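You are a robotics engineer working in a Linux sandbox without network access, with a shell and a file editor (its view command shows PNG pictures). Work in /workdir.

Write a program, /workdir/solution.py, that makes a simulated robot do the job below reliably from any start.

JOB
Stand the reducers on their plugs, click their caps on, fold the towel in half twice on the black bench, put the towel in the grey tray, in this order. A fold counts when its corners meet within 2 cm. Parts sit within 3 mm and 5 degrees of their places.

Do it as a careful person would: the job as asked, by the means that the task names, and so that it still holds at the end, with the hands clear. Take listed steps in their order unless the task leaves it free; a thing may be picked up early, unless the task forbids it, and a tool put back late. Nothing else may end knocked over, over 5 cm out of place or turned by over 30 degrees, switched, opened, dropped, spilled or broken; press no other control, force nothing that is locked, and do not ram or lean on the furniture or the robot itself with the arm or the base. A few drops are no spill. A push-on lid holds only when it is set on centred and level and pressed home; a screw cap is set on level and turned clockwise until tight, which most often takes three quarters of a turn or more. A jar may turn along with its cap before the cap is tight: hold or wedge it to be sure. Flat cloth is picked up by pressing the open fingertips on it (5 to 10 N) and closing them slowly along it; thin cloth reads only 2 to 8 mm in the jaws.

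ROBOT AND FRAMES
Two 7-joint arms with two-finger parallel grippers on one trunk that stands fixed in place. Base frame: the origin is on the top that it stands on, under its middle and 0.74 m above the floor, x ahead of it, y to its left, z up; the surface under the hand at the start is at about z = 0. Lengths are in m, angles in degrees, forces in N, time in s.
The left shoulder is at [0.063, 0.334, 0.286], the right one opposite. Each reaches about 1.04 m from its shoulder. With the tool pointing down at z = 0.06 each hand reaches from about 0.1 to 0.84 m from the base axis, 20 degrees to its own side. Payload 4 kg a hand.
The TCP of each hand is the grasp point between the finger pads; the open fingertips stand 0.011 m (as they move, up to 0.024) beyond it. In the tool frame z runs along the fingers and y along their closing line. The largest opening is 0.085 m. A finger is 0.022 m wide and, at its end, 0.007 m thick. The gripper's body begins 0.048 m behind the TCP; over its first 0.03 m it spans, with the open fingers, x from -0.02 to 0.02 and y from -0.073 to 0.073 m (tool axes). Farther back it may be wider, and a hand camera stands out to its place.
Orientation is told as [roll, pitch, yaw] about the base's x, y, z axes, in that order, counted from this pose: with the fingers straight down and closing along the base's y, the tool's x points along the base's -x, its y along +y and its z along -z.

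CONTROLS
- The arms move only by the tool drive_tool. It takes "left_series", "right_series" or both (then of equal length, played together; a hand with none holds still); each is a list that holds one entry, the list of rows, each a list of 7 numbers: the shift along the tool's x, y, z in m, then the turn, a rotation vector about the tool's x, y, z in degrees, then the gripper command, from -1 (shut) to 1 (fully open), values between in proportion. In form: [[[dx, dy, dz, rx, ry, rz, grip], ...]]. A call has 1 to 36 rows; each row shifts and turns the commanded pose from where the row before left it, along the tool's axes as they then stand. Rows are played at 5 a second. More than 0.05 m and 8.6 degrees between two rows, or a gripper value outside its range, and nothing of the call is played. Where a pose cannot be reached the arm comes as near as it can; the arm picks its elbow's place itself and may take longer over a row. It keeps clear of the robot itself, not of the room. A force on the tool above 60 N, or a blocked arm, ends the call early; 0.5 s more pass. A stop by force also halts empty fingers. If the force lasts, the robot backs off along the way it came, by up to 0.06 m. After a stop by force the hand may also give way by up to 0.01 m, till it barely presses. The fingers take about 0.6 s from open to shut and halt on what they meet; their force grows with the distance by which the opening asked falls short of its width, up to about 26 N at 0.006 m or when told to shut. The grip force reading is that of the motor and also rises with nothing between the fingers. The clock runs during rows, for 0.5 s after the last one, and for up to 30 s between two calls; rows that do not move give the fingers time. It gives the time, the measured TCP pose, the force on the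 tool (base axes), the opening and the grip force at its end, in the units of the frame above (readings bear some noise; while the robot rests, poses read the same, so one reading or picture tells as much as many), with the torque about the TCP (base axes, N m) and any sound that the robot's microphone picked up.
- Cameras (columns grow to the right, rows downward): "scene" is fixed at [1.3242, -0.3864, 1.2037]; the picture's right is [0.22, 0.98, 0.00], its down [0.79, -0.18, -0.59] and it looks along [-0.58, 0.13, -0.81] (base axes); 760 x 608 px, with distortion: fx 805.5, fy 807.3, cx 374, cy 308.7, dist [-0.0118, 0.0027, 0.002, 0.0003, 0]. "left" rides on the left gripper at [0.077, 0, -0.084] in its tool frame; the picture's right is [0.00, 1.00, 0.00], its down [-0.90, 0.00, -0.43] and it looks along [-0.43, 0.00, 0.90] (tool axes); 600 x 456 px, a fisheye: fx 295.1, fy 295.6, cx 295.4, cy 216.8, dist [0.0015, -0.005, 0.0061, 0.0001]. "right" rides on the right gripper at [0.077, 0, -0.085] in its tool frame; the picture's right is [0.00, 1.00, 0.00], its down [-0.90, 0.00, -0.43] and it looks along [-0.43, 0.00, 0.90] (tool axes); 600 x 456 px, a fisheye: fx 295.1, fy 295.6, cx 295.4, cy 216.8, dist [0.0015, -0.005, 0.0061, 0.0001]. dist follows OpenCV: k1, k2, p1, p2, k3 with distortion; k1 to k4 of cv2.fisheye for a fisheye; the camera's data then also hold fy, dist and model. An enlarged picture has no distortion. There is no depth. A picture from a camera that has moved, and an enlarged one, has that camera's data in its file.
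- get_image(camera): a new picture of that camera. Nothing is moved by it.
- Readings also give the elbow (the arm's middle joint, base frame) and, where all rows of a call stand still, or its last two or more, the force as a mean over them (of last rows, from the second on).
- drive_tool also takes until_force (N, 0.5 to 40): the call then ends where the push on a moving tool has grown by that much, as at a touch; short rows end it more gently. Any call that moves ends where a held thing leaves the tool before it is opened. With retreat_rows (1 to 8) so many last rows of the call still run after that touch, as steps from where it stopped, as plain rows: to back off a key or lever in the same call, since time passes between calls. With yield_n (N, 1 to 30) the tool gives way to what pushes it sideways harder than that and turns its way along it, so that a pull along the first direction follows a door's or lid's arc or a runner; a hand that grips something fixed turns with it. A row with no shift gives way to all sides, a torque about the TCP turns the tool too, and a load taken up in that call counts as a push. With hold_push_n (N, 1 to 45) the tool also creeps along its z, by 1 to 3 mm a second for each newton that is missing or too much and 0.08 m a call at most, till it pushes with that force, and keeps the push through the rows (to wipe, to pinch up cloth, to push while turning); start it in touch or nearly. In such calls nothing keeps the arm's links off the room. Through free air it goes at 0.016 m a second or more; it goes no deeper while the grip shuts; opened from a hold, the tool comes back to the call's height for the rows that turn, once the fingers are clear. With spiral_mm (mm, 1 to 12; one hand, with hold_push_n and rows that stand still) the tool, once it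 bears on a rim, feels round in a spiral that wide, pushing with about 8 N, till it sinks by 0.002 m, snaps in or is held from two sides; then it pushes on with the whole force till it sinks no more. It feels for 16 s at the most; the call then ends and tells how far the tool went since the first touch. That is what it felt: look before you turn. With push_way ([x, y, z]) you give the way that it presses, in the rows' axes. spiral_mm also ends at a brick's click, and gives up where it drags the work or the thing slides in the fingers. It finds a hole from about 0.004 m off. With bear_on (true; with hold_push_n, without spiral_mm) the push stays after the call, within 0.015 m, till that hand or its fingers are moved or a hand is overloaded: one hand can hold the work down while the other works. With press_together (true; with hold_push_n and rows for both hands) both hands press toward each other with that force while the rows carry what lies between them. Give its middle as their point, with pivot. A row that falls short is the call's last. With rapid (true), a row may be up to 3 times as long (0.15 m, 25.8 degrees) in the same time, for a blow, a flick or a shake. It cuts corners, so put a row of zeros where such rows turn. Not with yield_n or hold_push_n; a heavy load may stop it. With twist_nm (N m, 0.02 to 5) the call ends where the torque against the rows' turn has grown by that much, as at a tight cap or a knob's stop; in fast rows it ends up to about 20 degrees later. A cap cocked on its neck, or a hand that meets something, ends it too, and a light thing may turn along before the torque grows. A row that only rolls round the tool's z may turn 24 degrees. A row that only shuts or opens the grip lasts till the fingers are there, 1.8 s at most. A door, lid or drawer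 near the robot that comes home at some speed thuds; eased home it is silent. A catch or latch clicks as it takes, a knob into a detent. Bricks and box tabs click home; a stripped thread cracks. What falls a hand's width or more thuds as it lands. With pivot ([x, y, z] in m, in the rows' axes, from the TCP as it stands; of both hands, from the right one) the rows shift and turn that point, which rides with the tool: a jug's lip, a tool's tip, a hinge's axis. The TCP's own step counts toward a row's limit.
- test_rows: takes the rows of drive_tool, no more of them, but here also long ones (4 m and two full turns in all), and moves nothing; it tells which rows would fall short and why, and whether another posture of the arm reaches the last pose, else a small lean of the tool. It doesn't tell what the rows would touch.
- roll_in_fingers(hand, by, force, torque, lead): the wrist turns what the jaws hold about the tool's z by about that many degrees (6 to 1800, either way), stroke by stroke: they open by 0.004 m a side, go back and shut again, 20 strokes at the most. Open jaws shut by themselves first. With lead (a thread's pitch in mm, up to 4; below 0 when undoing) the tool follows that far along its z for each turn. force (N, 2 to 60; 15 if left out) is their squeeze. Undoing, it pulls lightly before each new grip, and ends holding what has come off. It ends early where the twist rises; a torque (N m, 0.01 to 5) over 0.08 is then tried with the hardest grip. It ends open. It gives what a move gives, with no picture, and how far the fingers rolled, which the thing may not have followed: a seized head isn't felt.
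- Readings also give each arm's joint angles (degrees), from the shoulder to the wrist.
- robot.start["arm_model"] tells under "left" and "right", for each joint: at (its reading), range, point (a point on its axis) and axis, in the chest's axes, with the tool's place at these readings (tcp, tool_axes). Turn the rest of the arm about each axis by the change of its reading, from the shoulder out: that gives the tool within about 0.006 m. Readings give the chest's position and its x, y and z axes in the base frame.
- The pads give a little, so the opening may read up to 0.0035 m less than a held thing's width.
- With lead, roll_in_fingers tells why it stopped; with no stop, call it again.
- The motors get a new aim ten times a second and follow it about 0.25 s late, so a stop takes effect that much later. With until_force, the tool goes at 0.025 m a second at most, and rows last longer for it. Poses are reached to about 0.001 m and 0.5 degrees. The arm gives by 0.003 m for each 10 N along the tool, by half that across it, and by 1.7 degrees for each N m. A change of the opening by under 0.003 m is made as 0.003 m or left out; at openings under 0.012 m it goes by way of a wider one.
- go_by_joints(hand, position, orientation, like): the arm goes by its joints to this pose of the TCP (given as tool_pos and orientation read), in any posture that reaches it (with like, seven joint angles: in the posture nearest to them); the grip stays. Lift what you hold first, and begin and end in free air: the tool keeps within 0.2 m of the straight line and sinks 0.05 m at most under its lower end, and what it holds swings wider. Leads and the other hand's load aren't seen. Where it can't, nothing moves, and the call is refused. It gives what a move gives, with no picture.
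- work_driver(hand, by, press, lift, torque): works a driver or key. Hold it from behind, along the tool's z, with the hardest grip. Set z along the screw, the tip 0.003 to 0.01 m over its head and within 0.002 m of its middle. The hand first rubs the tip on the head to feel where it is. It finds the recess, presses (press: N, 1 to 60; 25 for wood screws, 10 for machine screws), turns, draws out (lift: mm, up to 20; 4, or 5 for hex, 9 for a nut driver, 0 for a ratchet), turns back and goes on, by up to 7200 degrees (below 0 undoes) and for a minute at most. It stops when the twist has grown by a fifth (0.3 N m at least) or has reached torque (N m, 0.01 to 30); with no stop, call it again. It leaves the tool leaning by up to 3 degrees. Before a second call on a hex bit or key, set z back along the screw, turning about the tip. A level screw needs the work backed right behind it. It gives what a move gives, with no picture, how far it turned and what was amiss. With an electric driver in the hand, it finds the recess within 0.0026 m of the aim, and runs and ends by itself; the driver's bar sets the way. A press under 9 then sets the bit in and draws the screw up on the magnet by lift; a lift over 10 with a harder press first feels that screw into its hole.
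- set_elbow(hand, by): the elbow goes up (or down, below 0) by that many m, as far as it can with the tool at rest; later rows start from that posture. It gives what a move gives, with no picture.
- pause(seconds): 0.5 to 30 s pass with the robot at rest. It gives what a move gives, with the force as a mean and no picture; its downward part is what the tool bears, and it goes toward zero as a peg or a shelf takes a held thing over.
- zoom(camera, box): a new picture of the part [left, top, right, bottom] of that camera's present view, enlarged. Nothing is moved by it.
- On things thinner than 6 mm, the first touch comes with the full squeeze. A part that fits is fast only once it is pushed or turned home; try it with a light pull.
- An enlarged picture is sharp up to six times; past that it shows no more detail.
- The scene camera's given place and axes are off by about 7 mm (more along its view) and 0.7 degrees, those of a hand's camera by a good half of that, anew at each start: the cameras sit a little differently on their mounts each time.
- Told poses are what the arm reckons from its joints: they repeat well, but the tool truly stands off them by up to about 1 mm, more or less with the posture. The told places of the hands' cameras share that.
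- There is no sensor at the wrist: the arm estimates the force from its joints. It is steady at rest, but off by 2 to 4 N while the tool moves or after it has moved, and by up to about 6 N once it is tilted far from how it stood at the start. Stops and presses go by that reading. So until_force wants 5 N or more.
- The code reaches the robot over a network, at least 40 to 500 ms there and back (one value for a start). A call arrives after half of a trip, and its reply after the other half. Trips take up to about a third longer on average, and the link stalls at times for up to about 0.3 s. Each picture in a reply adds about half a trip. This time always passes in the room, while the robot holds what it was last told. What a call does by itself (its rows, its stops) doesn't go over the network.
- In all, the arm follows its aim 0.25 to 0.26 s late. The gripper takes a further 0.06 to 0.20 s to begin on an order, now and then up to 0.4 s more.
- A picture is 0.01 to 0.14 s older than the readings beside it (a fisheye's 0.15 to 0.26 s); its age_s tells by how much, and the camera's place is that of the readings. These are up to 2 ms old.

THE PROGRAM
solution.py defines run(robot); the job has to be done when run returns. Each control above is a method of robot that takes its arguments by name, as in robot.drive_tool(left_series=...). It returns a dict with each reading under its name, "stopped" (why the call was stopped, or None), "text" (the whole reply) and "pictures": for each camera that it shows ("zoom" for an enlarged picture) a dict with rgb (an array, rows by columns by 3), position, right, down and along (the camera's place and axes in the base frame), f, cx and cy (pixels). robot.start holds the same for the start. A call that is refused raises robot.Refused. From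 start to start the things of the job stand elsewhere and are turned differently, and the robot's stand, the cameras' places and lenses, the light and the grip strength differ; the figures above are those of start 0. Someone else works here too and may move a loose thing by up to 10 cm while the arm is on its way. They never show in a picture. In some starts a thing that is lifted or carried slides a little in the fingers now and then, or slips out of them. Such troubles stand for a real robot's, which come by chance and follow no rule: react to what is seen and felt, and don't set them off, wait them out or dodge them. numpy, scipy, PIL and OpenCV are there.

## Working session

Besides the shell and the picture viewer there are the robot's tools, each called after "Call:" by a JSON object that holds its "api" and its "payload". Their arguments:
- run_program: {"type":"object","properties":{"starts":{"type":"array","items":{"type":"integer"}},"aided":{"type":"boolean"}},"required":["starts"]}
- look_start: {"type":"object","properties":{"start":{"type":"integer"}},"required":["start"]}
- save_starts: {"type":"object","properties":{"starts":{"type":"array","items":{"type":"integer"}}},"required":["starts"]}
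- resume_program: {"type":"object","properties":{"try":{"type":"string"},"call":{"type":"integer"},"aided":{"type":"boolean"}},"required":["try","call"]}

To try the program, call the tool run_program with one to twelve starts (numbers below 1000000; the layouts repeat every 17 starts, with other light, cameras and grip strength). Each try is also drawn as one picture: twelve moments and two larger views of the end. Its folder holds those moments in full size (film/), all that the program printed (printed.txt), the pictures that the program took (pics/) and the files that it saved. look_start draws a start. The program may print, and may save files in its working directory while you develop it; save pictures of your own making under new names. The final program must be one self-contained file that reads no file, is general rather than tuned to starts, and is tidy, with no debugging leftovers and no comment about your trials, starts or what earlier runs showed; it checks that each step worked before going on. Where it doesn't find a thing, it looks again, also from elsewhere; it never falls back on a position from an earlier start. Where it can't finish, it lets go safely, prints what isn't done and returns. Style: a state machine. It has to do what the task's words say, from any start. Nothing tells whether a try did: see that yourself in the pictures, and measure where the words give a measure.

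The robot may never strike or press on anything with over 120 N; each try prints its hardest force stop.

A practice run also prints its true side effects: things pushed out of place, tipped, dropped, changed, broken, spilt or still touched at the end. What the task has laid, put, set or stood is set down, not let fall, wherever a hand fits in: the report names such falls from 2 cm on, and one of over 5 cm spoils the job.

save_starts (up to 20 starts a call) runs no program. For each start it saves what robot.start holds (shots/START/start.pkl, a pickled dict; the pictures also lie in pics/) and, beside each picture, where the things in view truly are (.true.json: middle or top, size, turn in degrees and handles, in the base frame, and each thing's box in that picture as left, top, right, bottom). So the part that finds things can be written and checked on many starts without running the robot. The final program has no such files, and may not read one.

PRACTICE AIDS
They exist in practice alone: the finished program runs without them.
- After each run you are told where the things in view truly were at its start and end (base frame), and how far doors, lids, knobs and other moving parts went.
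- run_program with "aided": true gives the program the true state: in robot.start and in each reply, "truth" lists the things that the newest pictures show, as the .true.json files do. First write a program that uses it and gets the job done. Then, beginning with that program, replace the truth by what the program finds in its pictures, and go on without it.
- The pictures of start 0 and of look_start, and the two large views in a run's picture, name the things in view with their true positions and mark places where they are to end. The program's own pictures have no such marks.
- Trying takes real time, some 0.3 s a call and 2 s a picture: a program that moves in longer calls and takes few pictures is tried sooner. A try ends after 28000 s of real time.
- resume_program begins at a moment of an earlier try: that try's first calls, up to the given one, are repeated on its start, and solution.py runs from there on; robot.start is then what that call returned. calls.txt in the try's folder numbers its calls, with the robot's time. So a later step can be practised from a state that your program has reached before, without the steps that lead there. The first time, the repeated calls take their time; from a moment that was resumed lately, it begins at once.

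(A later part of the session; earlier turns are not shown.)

View /workdir/view/t.png

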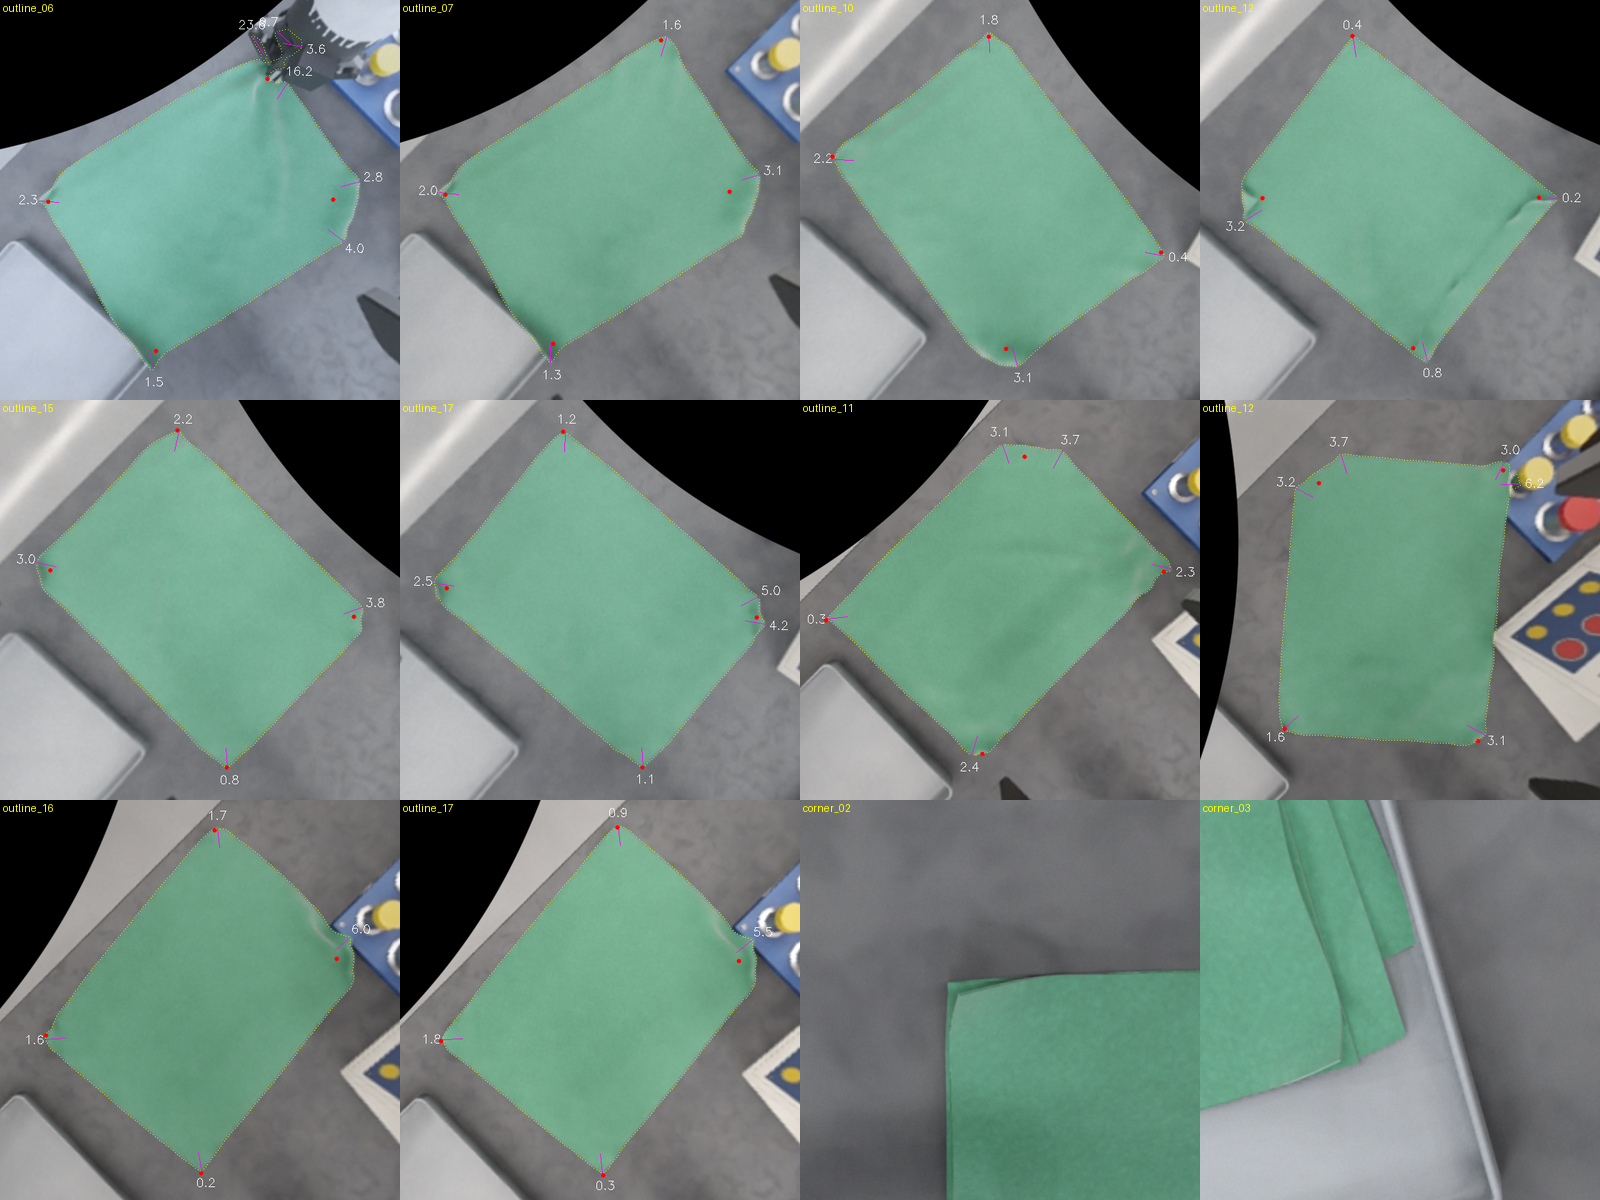

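```bash
cd /workdir; cp -r dev/src dev/src_bak4; sed -n '/def spot_fallen/,$p' dev/src/40_fit.py; grep -n "fallen\|TROUBLE" runs/101_start126/dbg.txt | head -8 | cut -c1-200; grep -n "dbg" dev/src/[1-8]*.py dev/src/00_head.py | cut -c1-110
```

```text
    def spot_fallen(self, view, kind, middle):
        """Look closely at the gleams round this place that nothing known accounts for, until one is a reducer on its side."""
        room = self.room
        places = [place for place in gleams(view, Plan.around(middle, 0.25, 0.002))
                  if all(norm(part.place - place) > 0.035 for part in self.loose) and self.off_seats(place, 0.028)
                  and (room.clearance(place) > 0.01 or self.level_at(place))]
        guesses = [measure_lying([view], kind, place, self.level_at(place)) for place in places[:6]]
        dbg('  gleams', [(g.place, g.score) for g in guesses])
        for guess in sorted(guesses, key=lambda part: 0.3 * norm(part.place - middle[:2]) - part.score)[:3]:
            if guess.score > 0.22 and self.fallen is None:
                views = [room.look(self.hand, guess.place, 0.1, turn) for turn in (-70, 0, 70)]
                self.note(views[1], guess.place, 0.12)
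                part = measure_lying(views, kind, guess.place, guess.level)
                dbg('  lying?', part.place, part.toward, part.score)
                if part.score > 0.3 and all(norm(other.place - part.place) > 0.03 for other in self.loose):
                    self.fallen = part

    def search(self, kind):
        """Look along the bench until a part of this kind is seen, standing or on its side."""
        room, views = self.room, []
        for spot in ((0.0, 0.14), (-0.25, 0.12), (0.2, 0.12), (-0.45, 0.12), (-0.3, -0.05), (0.3, 0.0)):
            place = on_bench(room.plate, spot)
            views.append((room.look(self.hand, place, 0.2), place))
            self.note(*views[-1], 0.35)
            if self.count(kind):
                return
        self.note(self.body.view("scene"), room.plate, 0.7)
        self.read_seats(room.look(self.hand, room.plate[:2], 0.16))
        for view, place in views:
            if not (self.count(kind) or self.fallen or kind.colour):
                self.spot_fallen(view, kind, place)
        if not (self.count(kind) or self.fallen):
            raise Trouble(f"no {kind.name} is to be seen")

    def count(self, kind):
        return sum(part.kind == kind for part in self.loose)

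    def missing(self, kind):
        """Whether fewer parts of this kind are known than the plate has seats for."""
        fitted = [state > (STOOD if kind.colour else BARE) for state, (size, _) in zip(self.seats, SEATS) if size == kind.size]
        return self.count(kind) + sum(fitted) < len(fitted)

    # ------------------------------------------------------------ taking a part

    def grip_poses(self, kind, foot, lean):
        """Poses, one for each yaw, at which the fingers hold a part whose foot is here."""
        yaws = self.body.middle_yaw(self.hand, foot) + np.arange(-135.0, 136.0, 7.5)
        poses = np.c_[np.tile(foot, (len(yaws), 1)), yaws, np.full(len(yaws), lean), np.zeros(len(yaws))]
        tilt = np.radians(abs(lean))
        tips = foot[2] + kind.grip_height + (0.011 if kind.colour else 0.004) * np.sin(tilt)
        above_tips = (kind.height - kind.grip_height) * (0.5 if kind.colour else 0.8)
        poses[:, :3] = at_height(foot, tips + above_tips) - tool_axes(poses)[..., 2] * (tip_reach(kind.grip_width) - above_tips / np.cos(tilt))
        return poses

    def choose(self, part, seat, heap):
        """The strain and the poses at which to take the part and to fit it; they share their lean."""
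        kind, width = part.kind, part.kind.grip_width + FINGER_PLAY
        best = None
        for lean in (0, 6, -6, 12, -12, 18, -18, 24, -24, 30, -30, 36, -36, 42, 48):
            if best and best[0] < abs(lean) / 3:
                break
            takes = self.grip_poses(kind, at_height(part.place, part.level), lean)
            fits = self.grip_poses(kind, at_height(seat_place(self.room.plate, seat), self.level_of(kind)), lean)
            strain = (self.room.strain(self.hand, takes, width, self.posts(but=part) + heap, rise=0.09)[:, None]
                      + self.room.strain(self.hand, fits, width - 0.008, self.posts(but=part, seat=seat))
                      + np.abs(takes[:, None, 3] - fits[:, 3]) / 150 + abs(lean) / 3)
            take, fit = np.unravel_index(strain.argmin(), strain.shape)
            if best is None or strain.min() < best[0]:
                best = strain.min(), takes[take], fits[fit]
        return best

    def pick(self, kind, seat):
        """Take a loose part of this kind; returns the pose at which it is to be fitted."""
        body, hand = self.body, self.hand
        for heap in (self.heap, []):
            options = [(*self.choose(part, seat, heap), part) for part in self.loose if part.kind == kind]
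            strain, take, fit, part = min(options, key=lambda o: o[0] + 3 * norm(o[3].place - self.room.plate[:2]))
            if strain < 100:
                break
        else:
            self.forget(part.place)
            raise Trouble(f"there is no way to take a {kind.name}")
        over = take[2] + kind.height - kind.grip_height + 0.012
        self.room.travel(hand, raised(take, max(take[2] + 0.06, 0.09)), CARRY_HEIGHT + 0.025, kind.grip_width + FINGER_PLAY)
        place = part.place
        for close in (False, True):
            if close:
                body.settle(hand, raised(take, over))
            view = body.view(hand)
            found, match = measure_upright(view, kind, place, part.level, doubt=0.006)
            dbg('look', kind.name, found, (found - place) * 1e3, match, take, strain)
            if match < 0.55 or norm(found - place) > 0.012:
                self.forget(part.place)
                self.note(self.room.look(hand, place, 0.17), place)
                raise Trouble(f"the {kind.name} is no longer where it was")
            if not close:
                self.note(view, place, 0.15)
            take, place = shifted(take, found - place), found
        body.settle(hand, raised(take, over))
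        if body.lower(hand, take[2], 12.0, speed=0.025) and body.place(hand)[2] > take[2] + 0.003:
            body.lift(hand, 0.06)
            raise Trouble(f"the fingers met something beside the {kind.name}")
        body.settle(hand, take)
        body.grip({hand: kind.grip_width - 0.012}, rows=3, rest=2)
        self.forget(place)
        self.held = kind, (at_height(place, part.level) - body.place(hand)) @ body.axes(hand)
        if not self.holding():
            self.let_go()
            raise Trouble(f"the fingers missed the {kind.name}")
        return fit

    def holding(self):
        return self.held is not None and abs(self.body.width(self.hand) - self.held[0].grip_width + 0.001) < 0.005

    def foot(self):
        return self.body.place(self.hand) + self.body.axes(self.hand) @ self.held[1]

    def let_go(self, rise=0.045):
        kind, self.held = self.held[0], None
        self.body.grip({self.hand: kind.grip_width + FINGER_PLAY - 0.008}, rows=2)
        self.body.lift(self.hand, rise)

    # ------------------------------------------------------------ fitting it

    def with_foot_at(self, pose, place):
        pose = pose.copy()
        pose[:3] = place - tool_axes(pose) @ self.held[1]
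        return pose

    def carry(self, pose, place, height):
        """Take the held part over this place, with its foot at this height, and no higher on the way than it has to be."""
        body, room, hand = self.body, self.room, self.hand
        count = 2 + int(norm(place - self.foot()[:2]) / 0.035)
        feet = np.linspace(self.foot()[:2], place, count)
        tops = np.where(norm(feet[:, None] - room.posts[:, :2]) < room.posts[:, 2] + 0.055, room.posts[:, 3], 0.0).max(1)
        tops = np.maximum(tops, np.where(room.clearance(feet) < 0.045, TRAY_RIM, 0.005))
        heights = np.max(tops + 0.016 - norm(feet[:, None] - feet), 1)
        goal = self.with_foot_at(pose, at_height(place, height))
        path = [self.with_foot_at(*step) for step in zip(np.linspace(body.pose(hand), pose, count), at_height(feet, heights))]
        gap, slack = room.gaps(hand, np.array(path), body.width(hand))
        dbg('  carry', heights * 1e3, gap.min(), slack.min())
        if gap.min() > 0.006 and slack.min() > 0.0:
            body.move({hand: path + [goal]}, speed=0.2, rest=2)
            if not self.holding():
                raise Trouble(f"the {self.held[0].name} has slipped out")
        if not body.is_at(hand, goal):
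            room.travel(hand, goal, self.with_foot_at(pose, at_height(place, CARRY_HEIGHT))[2], speed=0.2)

    def aim(self, pose, place, height):
        """See how the part sits in the fingers, and bring it upright and exactly over the place."""
        body, hand, kind = self.body, self.hand, self.held[0]
        foot, swing, match = measure_held(body.view(hand), kind, self.foot())
        dbg('held', (foot - self.foot()) * 1e3, swing, match, body.width(hand) * 1e3)
        if not self.holding():
            raise Trouble(f"the {kind.name} has slipped out")
        pose = pose.copy()
        if match > (0.42 if kind.colour else 0.5):
            self.held = kind, (foot - body.place(hand)) @ body.axes(hand)
            if abs(swing) > 3.0:
                pose[4] = body.pose(hand)[4] - swing
        body.settle(hand, self.with_foot_at(pose, at_height(place, height)))

    def set_down(self, level):
        """Lower the held part until it bears; returns how far above this level it has stopped."""
        body, hand = self.body, self.hand
        body.lower(hand, body.place(hand)[2] - self.foot()[2] + level + 0.003, 12.0, speed=0.02)
        body.push_down(hand, 7.0, 3)
        dbg('down', (self.foot()[2] - level) * 1e3, body.force(hand))
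        return self.foot()[2] - level

    def fit(self, seat, pose):
        """Set the held part on its seat, let it go and see that it is there."""
        body, hand, kind = self.body, self.hand, self.held[0]
        place, level = seat_place(self.room.plate, seat), self.level_of(kind)
        body.sounds = ""
        self.snapped.discard(seat)
        self.carry(pose, place, level + 0.03)
        for _ in range(2):
            self.aim(pose, place, level + 0.016)
            if self.set_down(level) > 0.005:
                body.push_down(hand, 9.0, 4, spiral_mm=4.0)
                dbg('spiral', (self.foot()[2] - level) * 1e3, body.reading['stopped'])
            if self.holding() and self.foot()[2] - level < 0.005:
                break
            body.lift(hand, 0.022)
        else:
            raise Trouble(f"the {kind.name} doesn't go on its seat")
        self.let_go()
        if not self.is_seated(body.view(hand), kind, seat) and not self.is_seated(self.room.look(hand, place, 0.14), kind, seat):
            raise Trouble(f"the {kind.name} isn't on its seat")
        self.seats[seat] = COVERED if kind.colour else STOOD
        if "snap" in body.sounds:
            self.snapped.add(seat)
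        self.update_room()

    def click(self, seat):
        """Press the middle of a cap with the shut fingertips until it snaps."""
        body, hand, kind = self.body, self.hand, CAPS[SEATS[seat][0]]
        top = at_height(seat_place(self.room.plate, seat), self.level_of(kind) + kind.height)
        poses = np.c_[np.zeros((57, 3)), grid(body.middle_yaw(hand, top) + np.arange(-135.0, 136.0, 15.0), [0.0, 8.0, -8.0], [0.0]).reshape(-1, 3)]
        poses[:, :3] = top + 0.008 * UP - tool_axes(poses)[..., 2] * tip_reach(0.0)
        strain = self.room.strain(hand, poses, 0.0, self.posts(seat=seat)) + np.abs(poses[:, 4]) + np.abs(poses[:, 3] - body.pose(hand)[3]) / 30
        pose = poses[strain.argmin()]
        self.room.travel(hand, pose, pose[2] + 0.012, 0.0, speed=0.12)
        body.sounds = ""
        for force in (32.0, 42.0):
            body.push_down(hand, 8.0, 3)
            z = body.place(hand)[2]
            body.push_down(hand, force, 5)
            dbg('press', force, (z - pose[2] + 0.008) * 1e3, (body.place(hand) - pose[:3] + 0.008 * UP) * 1e3, body.force(hand), body.sounds)
            body.move({hand: shifted(pose, [0, 0, 0.012])}, speed=0.1)
            if "snap" in body.sounds or seat in self.snapped:
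                self.seats[seat] = CLICKED
                return
        raise Trouble(f"the {kind.name} doesn't click")

    # ------------------------------------------------------------ setting things right

    def free_pose(self, poses):
        """The strain, and which of these poses and which free place near by suit best to set the held part down."""
        room, kind, here = self.room, self.held[0], poses[0, :2]
        places = on_bench(room.plate, grid(np.arange(-0.4, 0.3, 0.025), np.arange(-0.05, 0.2, 0.025)).reshape(-1, 2))
        places = places[np.all(norm(places[:, None] - room.posts[:, :2]) - room.posts[:, 2] > 0.055, 1) & (room.clearance(places) > 0.05)]
        best = np.inf, 0, None
        places = places[np.argsort(norm(places - here))]
        for place in [*places[:14], *places[14:100:7]]:
            low = np.array([self.with_foot_at(pose, at_height(place, 0.0)) for pose in poses])
            strain = room.strain(self.hand, low, kind.grip_width + FINGER_PLAY) + 10 * norm(place - here) + np.abs(poses[:, 3] - poses[0, 3]) / 90
            best = min(best, (strain.min(), strain.argmin(), place), key=lambda option: option[0])
        return best

    def put_aside(self):
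        """Set the held part on a free place of the bench."""
        kind, pose = self.held[0], self.body.pose(self.hand)
        place = self.free_pose(pose[None])[2]
        self.carry(pose, place, 0.02)
        self.set_down(0.0)
        self.let_go()
        self.loose.append(Part(kind, place))
        self.update_room()

    def fallen_grips(self, part, leans):
        """Poses at which the fingers hold a fallen reducer's narrow flange, leaning over it by so much, with their senses."""
        kind, (foot, axes) = part.kind, lying_frame(part)
        flange = foot + axes[:, 2] * (kind.height - 0.002)
        middle = self.body.middle_yaw(self.hand, flange)
        for sense, lean in itertools.product((1, -1), leans):
            take = advanced([*flange, middle + wrap(part.toward + 90 - 90 * sense - middle), sense * lean, 0.0], 0.008)
            take[2] = max(take[2], part.level + 0.004 + 0.011 * np.sin(np.radians(abs(lean))))
            yield advanced(take, -tip_reach(kind.grip_width)), sense

    def plan_righting(self, part):
        """The strain, the grip, the pose and the place at which to set a fallen reducer down, and its foot in the hand.

        Where the arm can't lean over it far enough to turn it up, it is only turned round toward the arm.
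        """
        kind, (foot, axes), best = part.kind, lying_frame(part), (np.inf,)
        yawed = np.outer([0, -30, 30, -60, 60, -90, 90, -130, 130, -180, 180], [0, 0, 0, 1, 0, 0])
        options = [(take, take - [0, 0, 0, 0, sense * (np.degrees(np.arccos(axes[2, 2])) - tilt), 0] + yawed, foot, tilt / 6 + abs(abs(take[4]) - 46) / 8)
                   for take, sense in self.fallen_grips(part, (54, 46, 38, 30, 20)) for tilt in (12, 24)]
        for take, sense in self.fallen_grips(part, (0, -12, -24, -36)):
            turn = wrap(self.body.middle_yaw(self.hand, take) - part.toward)
            ends = np.concatenate([take + [0, 0, 0, turn + whole, 0, 0] + yawed[:7] for whole in (0, -360, 360)])
            options.append((take, ends, at_height(part.place, part.level), 40 + abs(take[4]) / 4))
        for take, ends, base, cost in options:
            cost += self.room.strain(self.hand, take, kind.grip_width + FINGER_PLAY) + (ends[0, 4] / 35) ** 2
            if cost < best[0]:
                self.held = kind, (base - take[:3]) @ tool_axes(take)
                strain, index, place = self.free_pose(ends)
                best = min(best, (cost + strain, take, ends[index], place, self.held), key=lambda plan: plan[0])
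        return best

    def stand_up(self):
        """Take the fallen reducer by its narrow flange, turn it up and let it settle on its foot."""
        body, room, hand, part = self.body, self.room, self.hand, self.fallen
        kind, width, self.fallen = part.kind, part.kind.grip_width + FINGER_PLAY, None
        cost, take, stand, place, self.held = self.plan_righting(part)
        dbg('  stand up', cost, take, stand, place)
        if cost > 100:
            raise Trouble(f"there is no way to take the fallen {kind.name}")
        room.travel(hand, shifted(take, [0, 0, 0.06]), 0.12, width)
        body.lower(hand, take[2], 12.0, speed=0.025)
        body.grip({hand: kind.grip_width - 0.012}, rows=3, rest=2)
        dbg('  gripped', body.width(hand) * 1e3, body.pose(hand) - take)
        if self.holding():
            room.travel(hand, self.with_foot_at(stand, at_height(place, 0.03)), 0.13, speed=0.12)
            self.set_down(0.0)
        self.held = None
        body.grip({hand: width}, rows=3, rest=3)
        body.lift(hand, 0.06)
24:TROUBLE fit Trouble('the large reducer has slipped out') stopped in row 5 (right hand): the held thing left the tool; the commanded pose is now the measured one  
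67:TROUBLE fit Trouble('the small reducer has slipped out') stopped in row 8 (right hand): the held thing left the tool; the commanded pose is now the measured one  
89:TROUBLE stand_up Trouble('there is no way to take the fallen small reducer') None  
111:TROUBLE stand_up Trouble('there is no way to take the fallen small reducer') None  
133:TROUBLE stand_up Trouble('there is no way to take the fallen small reducer') None  
155:TROUBLE stand_up Trouble('there is no way to take the fallen small reducer') None  
177:TROUBLE stand_up Trouble('there is no way to take the fallen small reducer') None  
199:TROUBLE stand_up Trouble('there is no way to take the fallen small reducer') None  
dev/src/30_body.py:131:            dbg('  unreachable', text[:400].replace('\n', ' ')) if "every row is in rea
dev/src/30_body.py:192:        before = self.reading[hand + '_joint angles']; dbg('  untwist', hand, before, p
dev/src/30_body.py:197:            dbg('  untwist refused', str(refusal)[:200])
dev/src/30_body.py:199:        dbg('  untwisted', self.reading[hand + '_joint angles'], self.reading['stopped'
dev/src/30_body.py:335:            dbg('  short', hand, body.pose(hand) - goal, stopped, dbg_why(body))
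dev/src/30_body.py:363:            dbg('  ease', hand, slack[stay], step)
dev/src/30_body.py:409:            dbg('  parked', hand, self.body.reading[hand + '_joint angles'])
dev/src/40_fit.py:86:        dbg('  seated?', kind.name, seat, (place - goal) * 1e3, match)
dev/src/40_fit.py:122:        dbg('calibration', len(views), fit, self.body.mounts[self.hand] * 1e3)
dev/src/40_fit.py:134:        dbg('  gleams', [(g.place, g.score) for g in guesses])
dev/src/40_fit.py:140:                dbg('  lying?', part.place, part.toward, part.score)
dev/src/40_fit.py:217:            dbg('look', kind.name, found, (found - place) * 1e3, match, take, strain)
dev/src/40_fit.py:267:        dbg('  carry', heights * 1e3, gap.min(), slack.min())
dev/src/40_fit.py:279:        dbg('held', (foot - self.foot()) * 1e3, swing, match, body.width(hand) * 1e3)
dev/src/40_fit.py:294:        dbg('down', (self.foot()[2] - level) * 1e3, body.force(hand))
dev/src/40_fit.py:308:                dbg('spiral', (self.foot()[2] - level) * 1e3, body.reading['stopped'])
dev/src/40_fit.py:336:            dbg('press', force, (z - pose[2] + 0.008) * 1e3, (body.place(hand) - pose[:3
dev/src/40_fit.py:404:        dbg('  stand up', cost, take, stand, place)
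dev/src/40_fit.py:410:        dbg('  gripped', body.width(hand) * 1e3, body.pose(hand) - take)
dev/src/50_towel.py:256:        dbg('  pressed', *[x for h in poses for x in (h[0], body.pose(h), body.force(h
dev/src/50_towel.py:264:        dbg('  pinched', got, [body.width(h) * 1e3 for h in poses])
dev/src/50_towel.py:287:        dbg('  nipped', body.pose(hand), body.width(hand) * 1e3, body.reading['stopped
dev/src/50_towel.py:288:        dbg_cloth(body, 'nip')
dev/src/50_towel.py:308:        dbg('  carried', self.span(), 'miss', (self.span() - spans[-1]) * [1e3, 1e3, 1
dev/src/50_towel.py:319:            dbg('  stuck', misses.argmin(), len(misses), misses.min(), stopped, dbg_wh
dev/src/50_towel.py:335:        dbg('  drawn', self.body.pose(hand), 'miss', (self.body.tips(hand) - track[-1,
dev/src/50_towel.py:366:        dbg('  via', between)
dev/src/50_towel.py:368:        dbg_cloth(self.body, 'hang')
dev/src/50_towel.py:371:        dbg_cloth(self.body, 'laid')
dev/src/60_fold.py:46:        dbg_cloth(self.body, 'survey')
dev/src/60_fold.py:47:        dbg_outline(outline)
dev/src/60_fold.py:55:        dbg('  shape', self.folds, 'sides', sides * 1e3, 'skew', (diagonals[0] - diagona
dev/src/60_fold.py:70:            dbg('  unmoved?', hand, beyond * 1e3, seen.covers(pinch.end)[0] * 1e3, len(n
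dev/src/60_fold.py:88:                dbg_cloth(self.body, 'pinch', hand)
dev/src/60_fold.py:109:            dbg('  lay', cost, end, drape.gap, between is not None)
dev/src/60_fold.py:149:        dbg('  tip', hand, tip.place, tip.flaw, cost, pose)
dev/src/60_fold.py:164:        dbg_cloth(body, 'hung')
dev/src/60_fold.py:173:        dbg_cloth(self.body, 'held')
dev/src/60_fold.py:174:        dbg_outline(self.outline)
dev/src/60_fold.py:225:                    dbg('  neighbour', tip.place, norm(ends[0].place - ends[1].place), 
dev/src/60_fold.py:242:                    dbg('  edge', ends[0].place, ends[1].place, norm(ends[0].place - en
dev/src/60_fold.py:261:            dbg('  stroke', k, hand, strain, pose)
dev/src/60_fold.py:270:        dbg_cloth(body, 'smoothed')
dev/src/60_fold.py:320:        dbg('  fold', [p[0] for p in plans], poses['left'], poses['right'])
dev/src/60_fold.py:368:        dbg('  stow', sorted(p[0] for p in plans)[:3], hand, pose, route[6], route[-1])
dev/src/60_fold.py:372:        dbg_cloth(body, 'lined')
dev/src/60_fold.py:374:        dbg_cloth(body, 'in')
dev/src/80_job.py:31:            dbg('== %s %.0f (%.0f)' % (state, self.body.reading['time'], dbg_clock()))
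dev/src/80_job.py:37:                dbg_trouble(self, state, trouble)
dev/src/80_job.py:90:        dbg('brink', brink, match)
dev/src/80_job.py:102:            dbg(camera, mount * 1e3 if mount is not None else None)
dev/src/80_job.py:108:        dbg(len(fitter.loose), [(p.kind.name, p.place) for p in fitter.loose])
dev/src/80_job.py:167:        dbg('STATE', repr(dict(brink=self.room.brink.tolist(), plate=self.room.plate.tol
dev/src/80_job.py:179:            dbg('tray', tray, match)
dev/src/80_job.py:192:            dbg_corner(folder, 'two')
```

```bash
cd /workdir; wc -l dev/src/*.py; cat dev/build.sh; cat dev/src/60_fold.py
```

```text
   118 dev/src/00_head.py
    51 dev/src/05_dbg.py
   218 dev/src/10_view.py
   267 dev/src/20_things.py
    54 dev/src/21_lying.py
    54 dev/src/22_bench.py
    93 dev/src/25_cloth.py
   410 dev/src/30_body.py
   416 dev/src/40_fit.py
   376 dev/src/50_towel.py
   378 dev/src/60_fold.py
   303 dev/src/80_job.py
  2738 total
#!/bin/bash
cd /workdir; cat dev/src/[0-8]*.py "$@" > solution.py; python3 -c "import ast;ast.parse(open('solution.py').read())"


SHAPES = (np.array([0.393, 0.2935]), np.array([0.294, 0.196]), np.array([0.198, 0.151]))
TWO_LAYERS = 0.0031
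RIDGE_DRAWS = (0.004, 0.016, 0.028)
RIDGE_LIFT = 0.04
NIPS = ((0.07, 0.004), (0.12, 0.009), (None, 0.009))
TRAIL = 0.135
STOW_BITE = 0.003


class Folder:
    """Spreads the towel, folds it and draws it into the tray."""

    def __init__(self, body, room):
        self.body, self.room = body, room
        self.cloth = Cloth(body, room)
        self.outline = None
        self.expected = on_bench(self.cloth.home, 0.12 * SQUARE + [0.0, 0.14])
        self.folds = 0
        self.laid_by = np.zeros((0, 2))
        self.heartward = np.zeros(2)
        self.doubted = np.zeros((0, 2))

    # ------------------------------------------------------------ seeing it

    def look(self, hand, spare):
        """The towel's outline, seen from above where it is expected, with so much to spare."""
        places = self.expected + 1.4 * spare * unit(self.expected - self.expected.mean(0))
        return Outline.find(self.room.look_over(hand, places), 0.002 + 0.0015 * self.folds)

    def survey(self):
        """Look at the whole towel, with both hands off it."""
        self.room.park("left")
        for spare in (0.025, 0.04, 0.06, 0.12):
            outline = self.look("right", spare)
            seen = outline or Outline.find(self.body.view("scene"))
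            if seen is not None:
                points = seen.points + 0.05 * seen.hidden[:, None] * unit(seen.points - seen.middle)
                self.expected = points[(points @ ring(12).T).argmax(0)]
            if outline is not None and not outline.hidden.any():
                break
        if outline is None or in_frame(self.room.brink, outline.points)[:, 1].max() < 0.0:
            raise Trouble("the towel isn't seen on the bench")
        self.outline = outline
        dbg_cloth(self.body, 'survey')
        dbg_outline(outline)

    def misfit(self):
        """By how much the outline's sides differ from those that the towel should have by now, and how blunt each corner is."""
        corners, stray = self.outline.quadrangle()
        sides = norm(np.roll(corners, -1, 0) - corners) - np.tile(SHAPES[self.folds], 2)
        diagonals = norm(corners[:2] - corners[2:])
        blunt = -self.outline.covers(corners)
        dbg('  shape', self.folds, 'sides', sides * 1e3, 'skew', (diagonals[0] - diagonals[1]) * 1e3, 'stray', stray * 1e3, 'blunt', blunt * 1e3, corners)
        return max(stray, np.abs(sides).max() / 1.5, abs(diagonals[0] - diagonals[1]) / 2), blunt

    def in_tray(self):
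        return np.percentile(np.abs(in_frame(self.room.tray, self.outline.points)).max(1), 90) < TRAY_HALF + 0.01

    def check_unmoved(self, hand, pinch):
        """See from the hand that hovers over a pinch that the towel still lies as it did, unless a second survey has shown that."""
        if np.any(norm(self.doubted - pinch.place) < 0.008):
            return
        seen = Outline.find(self.body.view(hand), 0.002 + 0.0015 * self.folds)
        if seen is not None:
            heaped = not self.folds and self.outline.area < 0.8 * SHAPES[0].prod()
            near = seen.points[~seen.hidden & (norm(seen.points - pinch.place) < (0.03 if heaped else 0.2))][::3]
            beyond = np.percentile(-self.outline.covers(near), 75) if len(near) else 0.0
            dbg('  unmoved?', hand, beyond * 1e3, seen.covers(pinch.end)[0] * 1e3, len(near))
            if beyond < (0.02 if heaped else 0.012) and seen.covers(pinch.end)[0] > -0.004:
                return
        self.doubted = np.r_[self.doubted, [pinch.place]]
        raise Trouble("the towel is no longer where it was")

    # ------------------------------------------------------------ taking and laying it

    def take(self, pinches, poses):
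        """Make these pinches; a hand that gets no cloth tries again, wider and farther in."""
        body, cloth = self.body, self.cloth
        cloth.hover(pinches, poses)
        for hand in poses:
            self.check_unmoved(hand, pinches[hand])
        self.doubted = np.zeros((0, 2))
        for least in (FIRM_WIDTH, FIRM_WIDTH, HELD_WIDTH):
            got = cloth.pinch(pinches, poses, least)
            for hand in poses:
                dbg_cloth(self.body, 'pinch', hand)
            poses = {hand: pose for hand, pose in poses.items() if hand not in got}
            if not poses:
                return
            for hand in poses:
                pinch = pinches[hand]
                inward = heading(pinch.closing) if pinch.drift else unit(self.outline.middle - pinch.place)
                pinch.opening += 0.008
                pinch.force += 2.0
                pinch.drift += 0.004 * bool(pinch.drift)
                poses[hand] = shifted(poses[hand], 0.003 * inward)
            body.grip({hand: 0.03 for hand in poses}, rest=0)
            body.move({hand: shifted(pose, [0, 0, 0.03]) for hand, pose in poses.items()}, openings={hand: pinches[hand].opening for hand in poses})
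        raise Trouble("the fingers get no hold of the towel")

    def lay(self, drape, sense=None):
        """Lay the cloth that both hands hold: from above in this sense, or else over the bench's front edge."""
        cloth = self.cloth
        lays = cloth.plan_lay(drape, cloth.turns, sense) if sense else cloth.plan_edge_lay(drape, cloth.turns)
        for cost, end, spans in lays[:4]:
            between = cloth.way_to(spans)
            dbg('  lay', cost, end, drape.gap, between is not None)
            if between is not None:
                break
        else:
            _, end, spans = lays[0]
            between = cloth.span() + [0.0, 0.0, 0.8, 0.0, 1.0] * (spans[0] - cloth.span())
        self.expected = on_bench(end, drape.corners)
        self.laid_by = np.array([cloth.pair_tips(spans[-1], hand)[:2] for hand in HANDS])
        cloth.lay(between, spans, 0.1 if sense else 0.08)

    def put_down(self):
        """Lay whatever the hands still hold of the towel on the bench, and let it go."""
        body, room, cloth = self.body, self.room, self.cloth
        cloth.hands = cloth.held_by()
        keeper = max(cloth.hands, key=lambda hand: min(room.gaps(hand, body.pose(hand), 0.0)), default=None) if cloth.under_way else None
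        for hand in HANDS:
            if hand != keeper and body.opening[hand] < 0.02:
                cloth.release([hand], 0.05)
        if keeper:
            room.ease(keeper)
            try:
                self.draw_out(keeper, 0.012)
            except Trouble:
                body.move({keeper: body.holding_poses(keeper, at_height(cloth.home, 0.04), body.pose(keeper)[3])}, speed=0.12)
            cloth.release([keeper], 0.05)
        cloth.under_way = False

    # ------------------------------------------------------------ spreading it

    def take_tip(self, hands, worth, pinch_at=Pinch.at_tip):
        """Pinch the outline's best tip with one of these hands; returns that hand."""
        body, cloth = self.body, self.cloth
        options = []
        for tip, hand in itertools.product(self.outline.tips(), hands):
            other = body.pose(fellow(hand)) if cloth.hands else self.room.park_pose(fellow(hand))
            options += [(strain / 3 - worth(tip, hand, pose), tip, hand, pose)
                        for pose, strain in cloth.pinch_poses(hand, pinch_at(tip), other) if strain < 100]
        if not options:
            raise Trouble("no tip of the towel can be reached")
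        cost, tip, hand, pose = min(options, key=lambda option: option[0])
        dbg('  tip', hand, tip.place, tip.flaw, cost, pose)
        if not cloth.hands:
            self.room.park(fellow(hand))
        self.take({hand: pinch_at(tip)}, {hand: pose})
        return hand

    def draw_out(self, hand, height):
        """Let the towel hang from this hand and lay it out lengthwise; the hand ends at this height, still holding it."""
        body, cloth, home = self.body, self.cloth, self.cloth.home
        self.room.park(fellow(hand))
        way = SIDES[hand] * heading(home[2])
        start = home[:2] - way * min((0.13, 0.08, 0.03), key=lambda back: max(body.tilt(hand, at_height(home[:2] - back * way, 0.47)), 40) - back)
        yaws = home[2] + 90.0 + 180.0 * np.arange(-2, 3)
        yaw = yaws[np.abs(yaws - body.middle_yaw(hand, home)).argmin()]
        cloth.hang(hand, at_height(start, 0.47), yaw)
        dbg_cloth(body, 'hung')
        cloth.draw(hand, [at_height(start + (0.4 if height > 0.08 else 0.3) * way, height)], [yaw])
        cloth.under_way = height > 0.08
        self.expected = start + 0.1 * way + (SQUARE * [0.17, 0.11]) @ np.array([way, across(way)])

    def look_while_holding(self, holder):
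        self.outline = self.look(fellow(holder), 0.02)
        if self.outline is None:
            raise Trouble("the towel isn't seen")
        dbg_cloth(self.body, 'held')
        dbg_outline(self.outline)

    def take_any_tip(self):
        """Take the heap by a tip that stands out of it; returns the hand that has it."""
        return self.take_tip(HANDS, lambda tip, hand, pose: norm(tip.place - self.outline.middle) / 0.04 - min(tip.flaw, 4.0))

    def take_top_corner(self):
        """Take a badly folded towel by an open corner of its top layer; returns the hand that has it."""
        return self.take_tip(HANDS, lambda tip, hand, pose: (self.outline.middle - tip.place) @ self.heartward / 0.01, Pinch.on_top)

    def take_far_end(self, holder):
        """With the free hand, take the end of the drawn-out towel that is farthest from the other, which is a corner."""
        def worth(tip, hand, pose):
            wound = pose[3] - self.body.middle_yaw(hand, self.cloth.home)
            return norm(tip.place - self.body.tips(holder)[:2]) / 0.015 - min(tip.flaw, 4.0) - (wound / 120) ** 4

        self.look_while_holding(holder)
        self.take_tip([fellow(holder)], worth)

    def lay_by_diagonal(self):
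        """Lay the towel down by the two far ends that the hands hold, so that its other corners show."""
        gap = min(self.cloth.span()[4] + 0.025, 0.42)
        self.lay(Drape.of(gap, 0.25, 0.02, gap + 0.05, 0.22), -1)

    def edge_doubt(self, first, second):
        """How unlike the ends of one edge these tips are, with the towel to the left of the way from the first to the second."""
        chord = second.place - first.place
        short = SHAPES[0] - norm(chord)
        slants = np.abs(wrap(bearing([first.inward, second.inward]) - bearing(chord) - [45, 135]))
        return np.where(short > 0, short / 0.015, -short / 0.006).min() + np.sum(np.minimum([first.flaw, second.flaw], 3.0) + (slants / 18) ** 2)

    def plan_edge(self, first, second, poses, flip=False):
        """The strain, the drape and the sense of a lay by the edge between these tips, which the hands pinch at these poses."""
        chord = second.place - first.place
        width, length = SHAPES[0][::1 if norm(chord) > 0.33 else -1]
        lead = BITE / np.sqrt(2)
        drape = Drape.of(min(width, norm(chord) + 0.012) - 2 * lead - 0.003, length - lead - 0.004, lead, width, width, to_fold=True)
        sense = np.sign((poses["right"] - poses["left"])[:2] @ chord) * (-1 if flip else 1)
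        return self.cloth.plan_lay(drape, self.cloth.turns_of(poses), sense)[0][0], drape, sense

    def take_neighbour(self, holder):
        """With the free hand, take a corner next to the one that the other holds; returns the drape and the sense of their lay."""
        body, cloth, hand = self.body, self.cloth, fellow(holder)
        held, plans = body.tips(holder)[:2], []
        for tip, side in itertools.product(self.outline.tips(), (1, -1)):
            inward = heading(bearing(tip.place - held) + 49 * side)
            ends = (Tip(held - BITE * inward, inward, 0.0), tip)[::side]
            doubt = self.edge_doubt(*ends)
            for pose, strain in cloth.pinch_poses(hand, Pinch.at_tip(tip), body.pose(holder)) if doubt < 8.5 else ():
                if strain < 100:
                    lay, drape, sense = self.plan_edge(*ends, {holder: body.pose(holder), hand: pose})
                    dbg('  neighbour', tip.place, norm(ends[0].place - ends[1].place), 'doubt', doubt, 'strain', strain, 'lay', lay, sense)
                    plans.append((1.5 * doubt + (strain + lay) / 4, tip, pose, drape, sense))
        if not plans or min(plan[0] for plan in plans) > 30:
            return None
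        _, tip, pose, drape, sense = min(plans, key=lambda plan: plan[0])
        self.take({hand: Pinch.at_tip(tip)}, {hand: pose})
        return drape, sense

    def take_edge(self, flip, shun):
        """Take the towel by the best of its edges; returns the drape and the sense of the lay. Tips that it was last laid by count shun against."""
        edges = [(self.edge_doubt(*ends), ends) for ends in itertools.permutations(self.outline.tips(), 2)]
        edges = [(doubt + shun * sum(np.any(norm(self.laid_by - tip.place) < 0.06) for tip in ends), ends) for doubt, ends in edges if doubt < 6.5]
        best = 24.0, None
        for doubt, ends in sorted(edges, key=lambda edge: edge[0])[:4]:
            for strain, pinches, poses in self.cloth.pair_options([Pinch.at_tip(tip) for tip in ends])[:3]:
                if doubt + strain / 4 < best[0]:
                    lay, drape, sense = self.plan_edge(*ends, poses, flip)
                    dbg('  edge', ends[0].place, ends[1].place, norm(ends[0].place - ends[1].place), 'doubt', doubt, 'strain', strain, 'lay', lay, sense)
                    if doubt + (strain + lay) / 4 < best[0]:
                        best = doubt + (strain + lay) / 4, (pinches, poses, drape, sense)
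        if best[1] is None:
            return None
        self.take(*best[1][:2])
        return best[1][2:]

    # ------------------------------------------------------------ folding it

    def smooth(self):
        """Press the towel's own corners flat; those of the spread towel are first stroked outward, just over the cloth."""
        body, room, strokes = self.body, self.room, []
        corners, level = self.corners(), 0.004 + 0.006 * self.folds + 0.004 * self.in_tray()
        for k in (range(4), (2, 3), [(corners @ self.heartward).argmin()])[self.folds]:
            inward = unit(unit(corners[k - 1] - corners[k]) + unit(corners[(k + 1) % 4] - corners[k]))
            press = Pinch(corners[k] + (0.01 + 0.003 * self.folds) * inward, bearing(inward), opening=0.0, level=level)
            options = [(strain, hand, pose) for hand in HANDS for pose, strain in self.cloth.pinch_poses(hand, press, room.park_pose(fellow(hand)))]
            strain, hand, pose = min(options, key=lambda option: option[0] + 10 * (option[1] == "left"))
            dbg('  stroke', k, hand, strain, pose)
            if strain < 100:
                strokes.append((hand, shifted(pose, (0.0 if self.folds else 0.055) * inward), pose))
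        for hand, start, end in sorted(strokes, key=lambda stroke: stroke[0], reverse=True):
            room.park(fellow(hand))
            room.travel(hand, shifted(start, [0, 0, 0.03]), 0.07, 0.0)
            body.move({hand: [start, end]}, speed=0.06, rest=0)
            body.push_down(hand, 10.0, 6)
            body.lift(hand, 0.04)
        dbg_cloth(body, 'smoothed')

    def corners(self):
        """The outline's corners, so ordered that the first side is the long one nearest to the folds."""
        corners = self.outline.quadrangle()[0]
        return np.roll(corners, 2 * int((corners[2] - corners[0] + corners[3] - corners[1]) @ self.heartward > 0), 0)

    def take_ridge(self, pinches, poses, closed):
        """Take the half-folded towel by both layers.

        One hand pinches the closed edge and raises a ridge there. The other nips that ridge step by step;
        each time both hands lift it, which leads it on through both layers to the open edge.
        """
        body, cloth, hand = self.body, self.cloth, fellow(closed)
        start, end = pinches[closed].place, pinches[hand].place
        outward = unit(end - start)
        cloth.hover(pinches, poses)
        self.take({closed: pinches[closed]}, {closed: poses[closed]})
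        low = shifted(body.pose(closed), [0, 0, 0.002])
        for draw in RIDGE_DRAWS:
            drawn = shifted(low, -draw * outward)
            body.move({closed: [shifted(body.pose(closed), [0, 0, 0.03]), shifted(drawn, [0, 0, 0.028]), drawn]}, speed=0.06, rest=0)
            cloth.check_hold()
            for reach, level in NIPS:
                if cloth.nip(hand, start + ((reach or norm(end - start)) - draw) * outward, poses[hand][3], level) < TWO_LAYERS:
                    break
                if reach:
                    body.move({closed: [shifted(drawn, [0, 0, RIDGE_LIFT - 0.005]), drawn],
                               hand: [shifted(body.pose(hand), [0, 0, rise]) for rise in (RIDGE_LIFT, 0.012 - level)]}, speed=0.06, rest=0)
            else:
                body.move({hand: raised(body.pose(hand), body.pose(closed)[2])}, rest=0)
                cloth.note_grip([hand])
                return
            body.grip({hand: NIP_OPENING}, rest=0)
            body.move({hand: shifted(poses[hand], [0, 0, 0.07])}, speed=0.1, rest=0)
        raise Trouble("the fingers don't get both layers of the towel")

    def fold(self):
        """Lift the towel by the middles of its long sides, so that its halves hang together, and lay it down."""
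        cloth, second = self.cloth, self.folds == 1
        corners = self.corners()
        pinches = fold_pinches(corners, RIDGE_INSETS, opening=0.053, gathered=0.01, rise=0.0015) if second else fold_pinches(corners)
        length, width = SHAPES[self.folds]
        lead = 0.022 if second else 0.018
        drape = Drape.of(norm(pinches[0].place - pinches[1].place) + (-0.002 if second else 0.002), length / 2 - lead, lead, width, width, to_fold=not second)
        plans = []
        for strain, shared, poses in cloth.pair_options(pinches)[:3]:
            if not plans or strain < min(plan[0] for plan in plans):
                plans.append((strain + cloth.plan_edge_lay(drape, cloth.turns_of(poses))[0][0], shared, poses))
        cost, shared, poses = min(plans, key=lambda plan: plan[0])
        dbg('  fold', [p[0] for p in plans], poses['left'], poses['right'])
        closed = next(hand for hand in HANDS if shared[hand] is pinches[0])
        if second:
            self.take_ridge(shared, poses, closed)
        else:
            self.take(shared, poses)
        self.lay(drape)
        self.heartward = unit((self.laid_by[HANDS.index(closed)] if second else self.laid_by.mean(0)) - self.expected.mean(0))
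        cloth.release(HANDS, 0.04 if second else 0.03)
        self.folds += 1

    # ------------------------------------------------------------ putting it away

    def route(self, start, way):
        """[x, y, z, direction] of the grip that swings the folded towel round, draws it over the tray's rim and lays it inside."""
        tray = self.room.tray
        pivot, goal = on_bench(start, [-TRAIL, 0.0]), tray[:2] - 0.04 * heading(way)
        course = start[2] + wrap(bearing(goal - pivot) - start[2])
        swing = np.c_[np.tile(pivot, (7, 1)), np.linspace(start[2], course, 7)]
        left = np.linspace(norm(goal - pivot), 0.0, 13)[1:]
        run = np.c_[goal - left[:, None] * heading(course), course + np.interp(left, [0.02, 0.16], [wrap(way - course), 0.0])]
        bodies = np.r_[swing, run]
        places = on_bench(bodies, [TRAIL, 0.0])
        heights = np.interp(np.abs(in_frame(tray, places)).max(1) - TRAY_HALF, [0.03, 0.09], [0.05, 0.015])
        heights[-len(left):] = np.minimum(heights[-len(left):], np.interp(left, [0.0, 0.03, 0.08], [0.016, 0.036, 0.05]))
        return np.c_[places, heights, bodies[:, 2]]

    def stow(self):
        """Take the folded towel by the corner at which both folds meet, and draw it into the tray."""
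        body, room, cloth = self.body, self.room, self.cloth
        corners = self.outline.quadrangle()[0]
        heart = ((corners - corners.mean(0)) @ self.heartward).argmax()
        inward = unit(corners[heart - 2] - corners[heart])
        pinch = Pinch.at_tip(Tip(self.outline.points[norm(self.outline.points - corners[heart]).argmin()] + STOW_BITE * inward, inward, 2.0))
        start = np.r_[pinch.end, bearing(-inward)]
        rim = in_frame(start, border(corners))
        plans = []
        for hand in HANDS:
            away = room.park_pose(fellow(hand))
            for (pose, strain), way in itertools.product(cloth.pinch_poses(hand, pinch, away), room.tray[2] + np.arange(45, 360, 90)):
                route = self.route(start, way)
                turned = abs(route[-1, 3] - route[6, 3])
                clear = room.clearance(on_bench(route[:7, None, [0, 1, 3]], rim), 0.03).min()
                route[:, 3] += pose[3] - start[2]
                poses = body.holding_poses(hand, route[:, :3], route[:, 3])
                cost = strain + room.strain(hand, poses, 0.04, other=away).max() + norm(poses[:, 4:]).max() / 4 + 600 * max(0.01 - clear, 0)
                plans.append((cost + (turned / 20) ** 2, hand, pose, route))
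        cost, hand, pose, route = min(plans, key=lambda plan: plan[0])
        dbg('  stow', sorted(p[0] for p in plans)[:3], hand, pose, route[6], route[-1])
        room.park(fellow(hand))
        self.take({hand: pinch}, {hand: pose})
        cloth.draw(hand, route[:7, :3], route[:7, 3], speed=0.08)
        dbg_cloth(body, 'lined')
        cloth.draw(hand, route[7:, :3], route[7:, 3], speed=0.08)
        dbg_cloth(body, 'in')
        cloth.under_way = False
        cloth.release([hand], 0.04)
        self.expected = on_bench(room.tray, TRAY_HALF * SQUARE)
        self.heartward = heading(route[-1, 3] + start[2] - pose[3])
```

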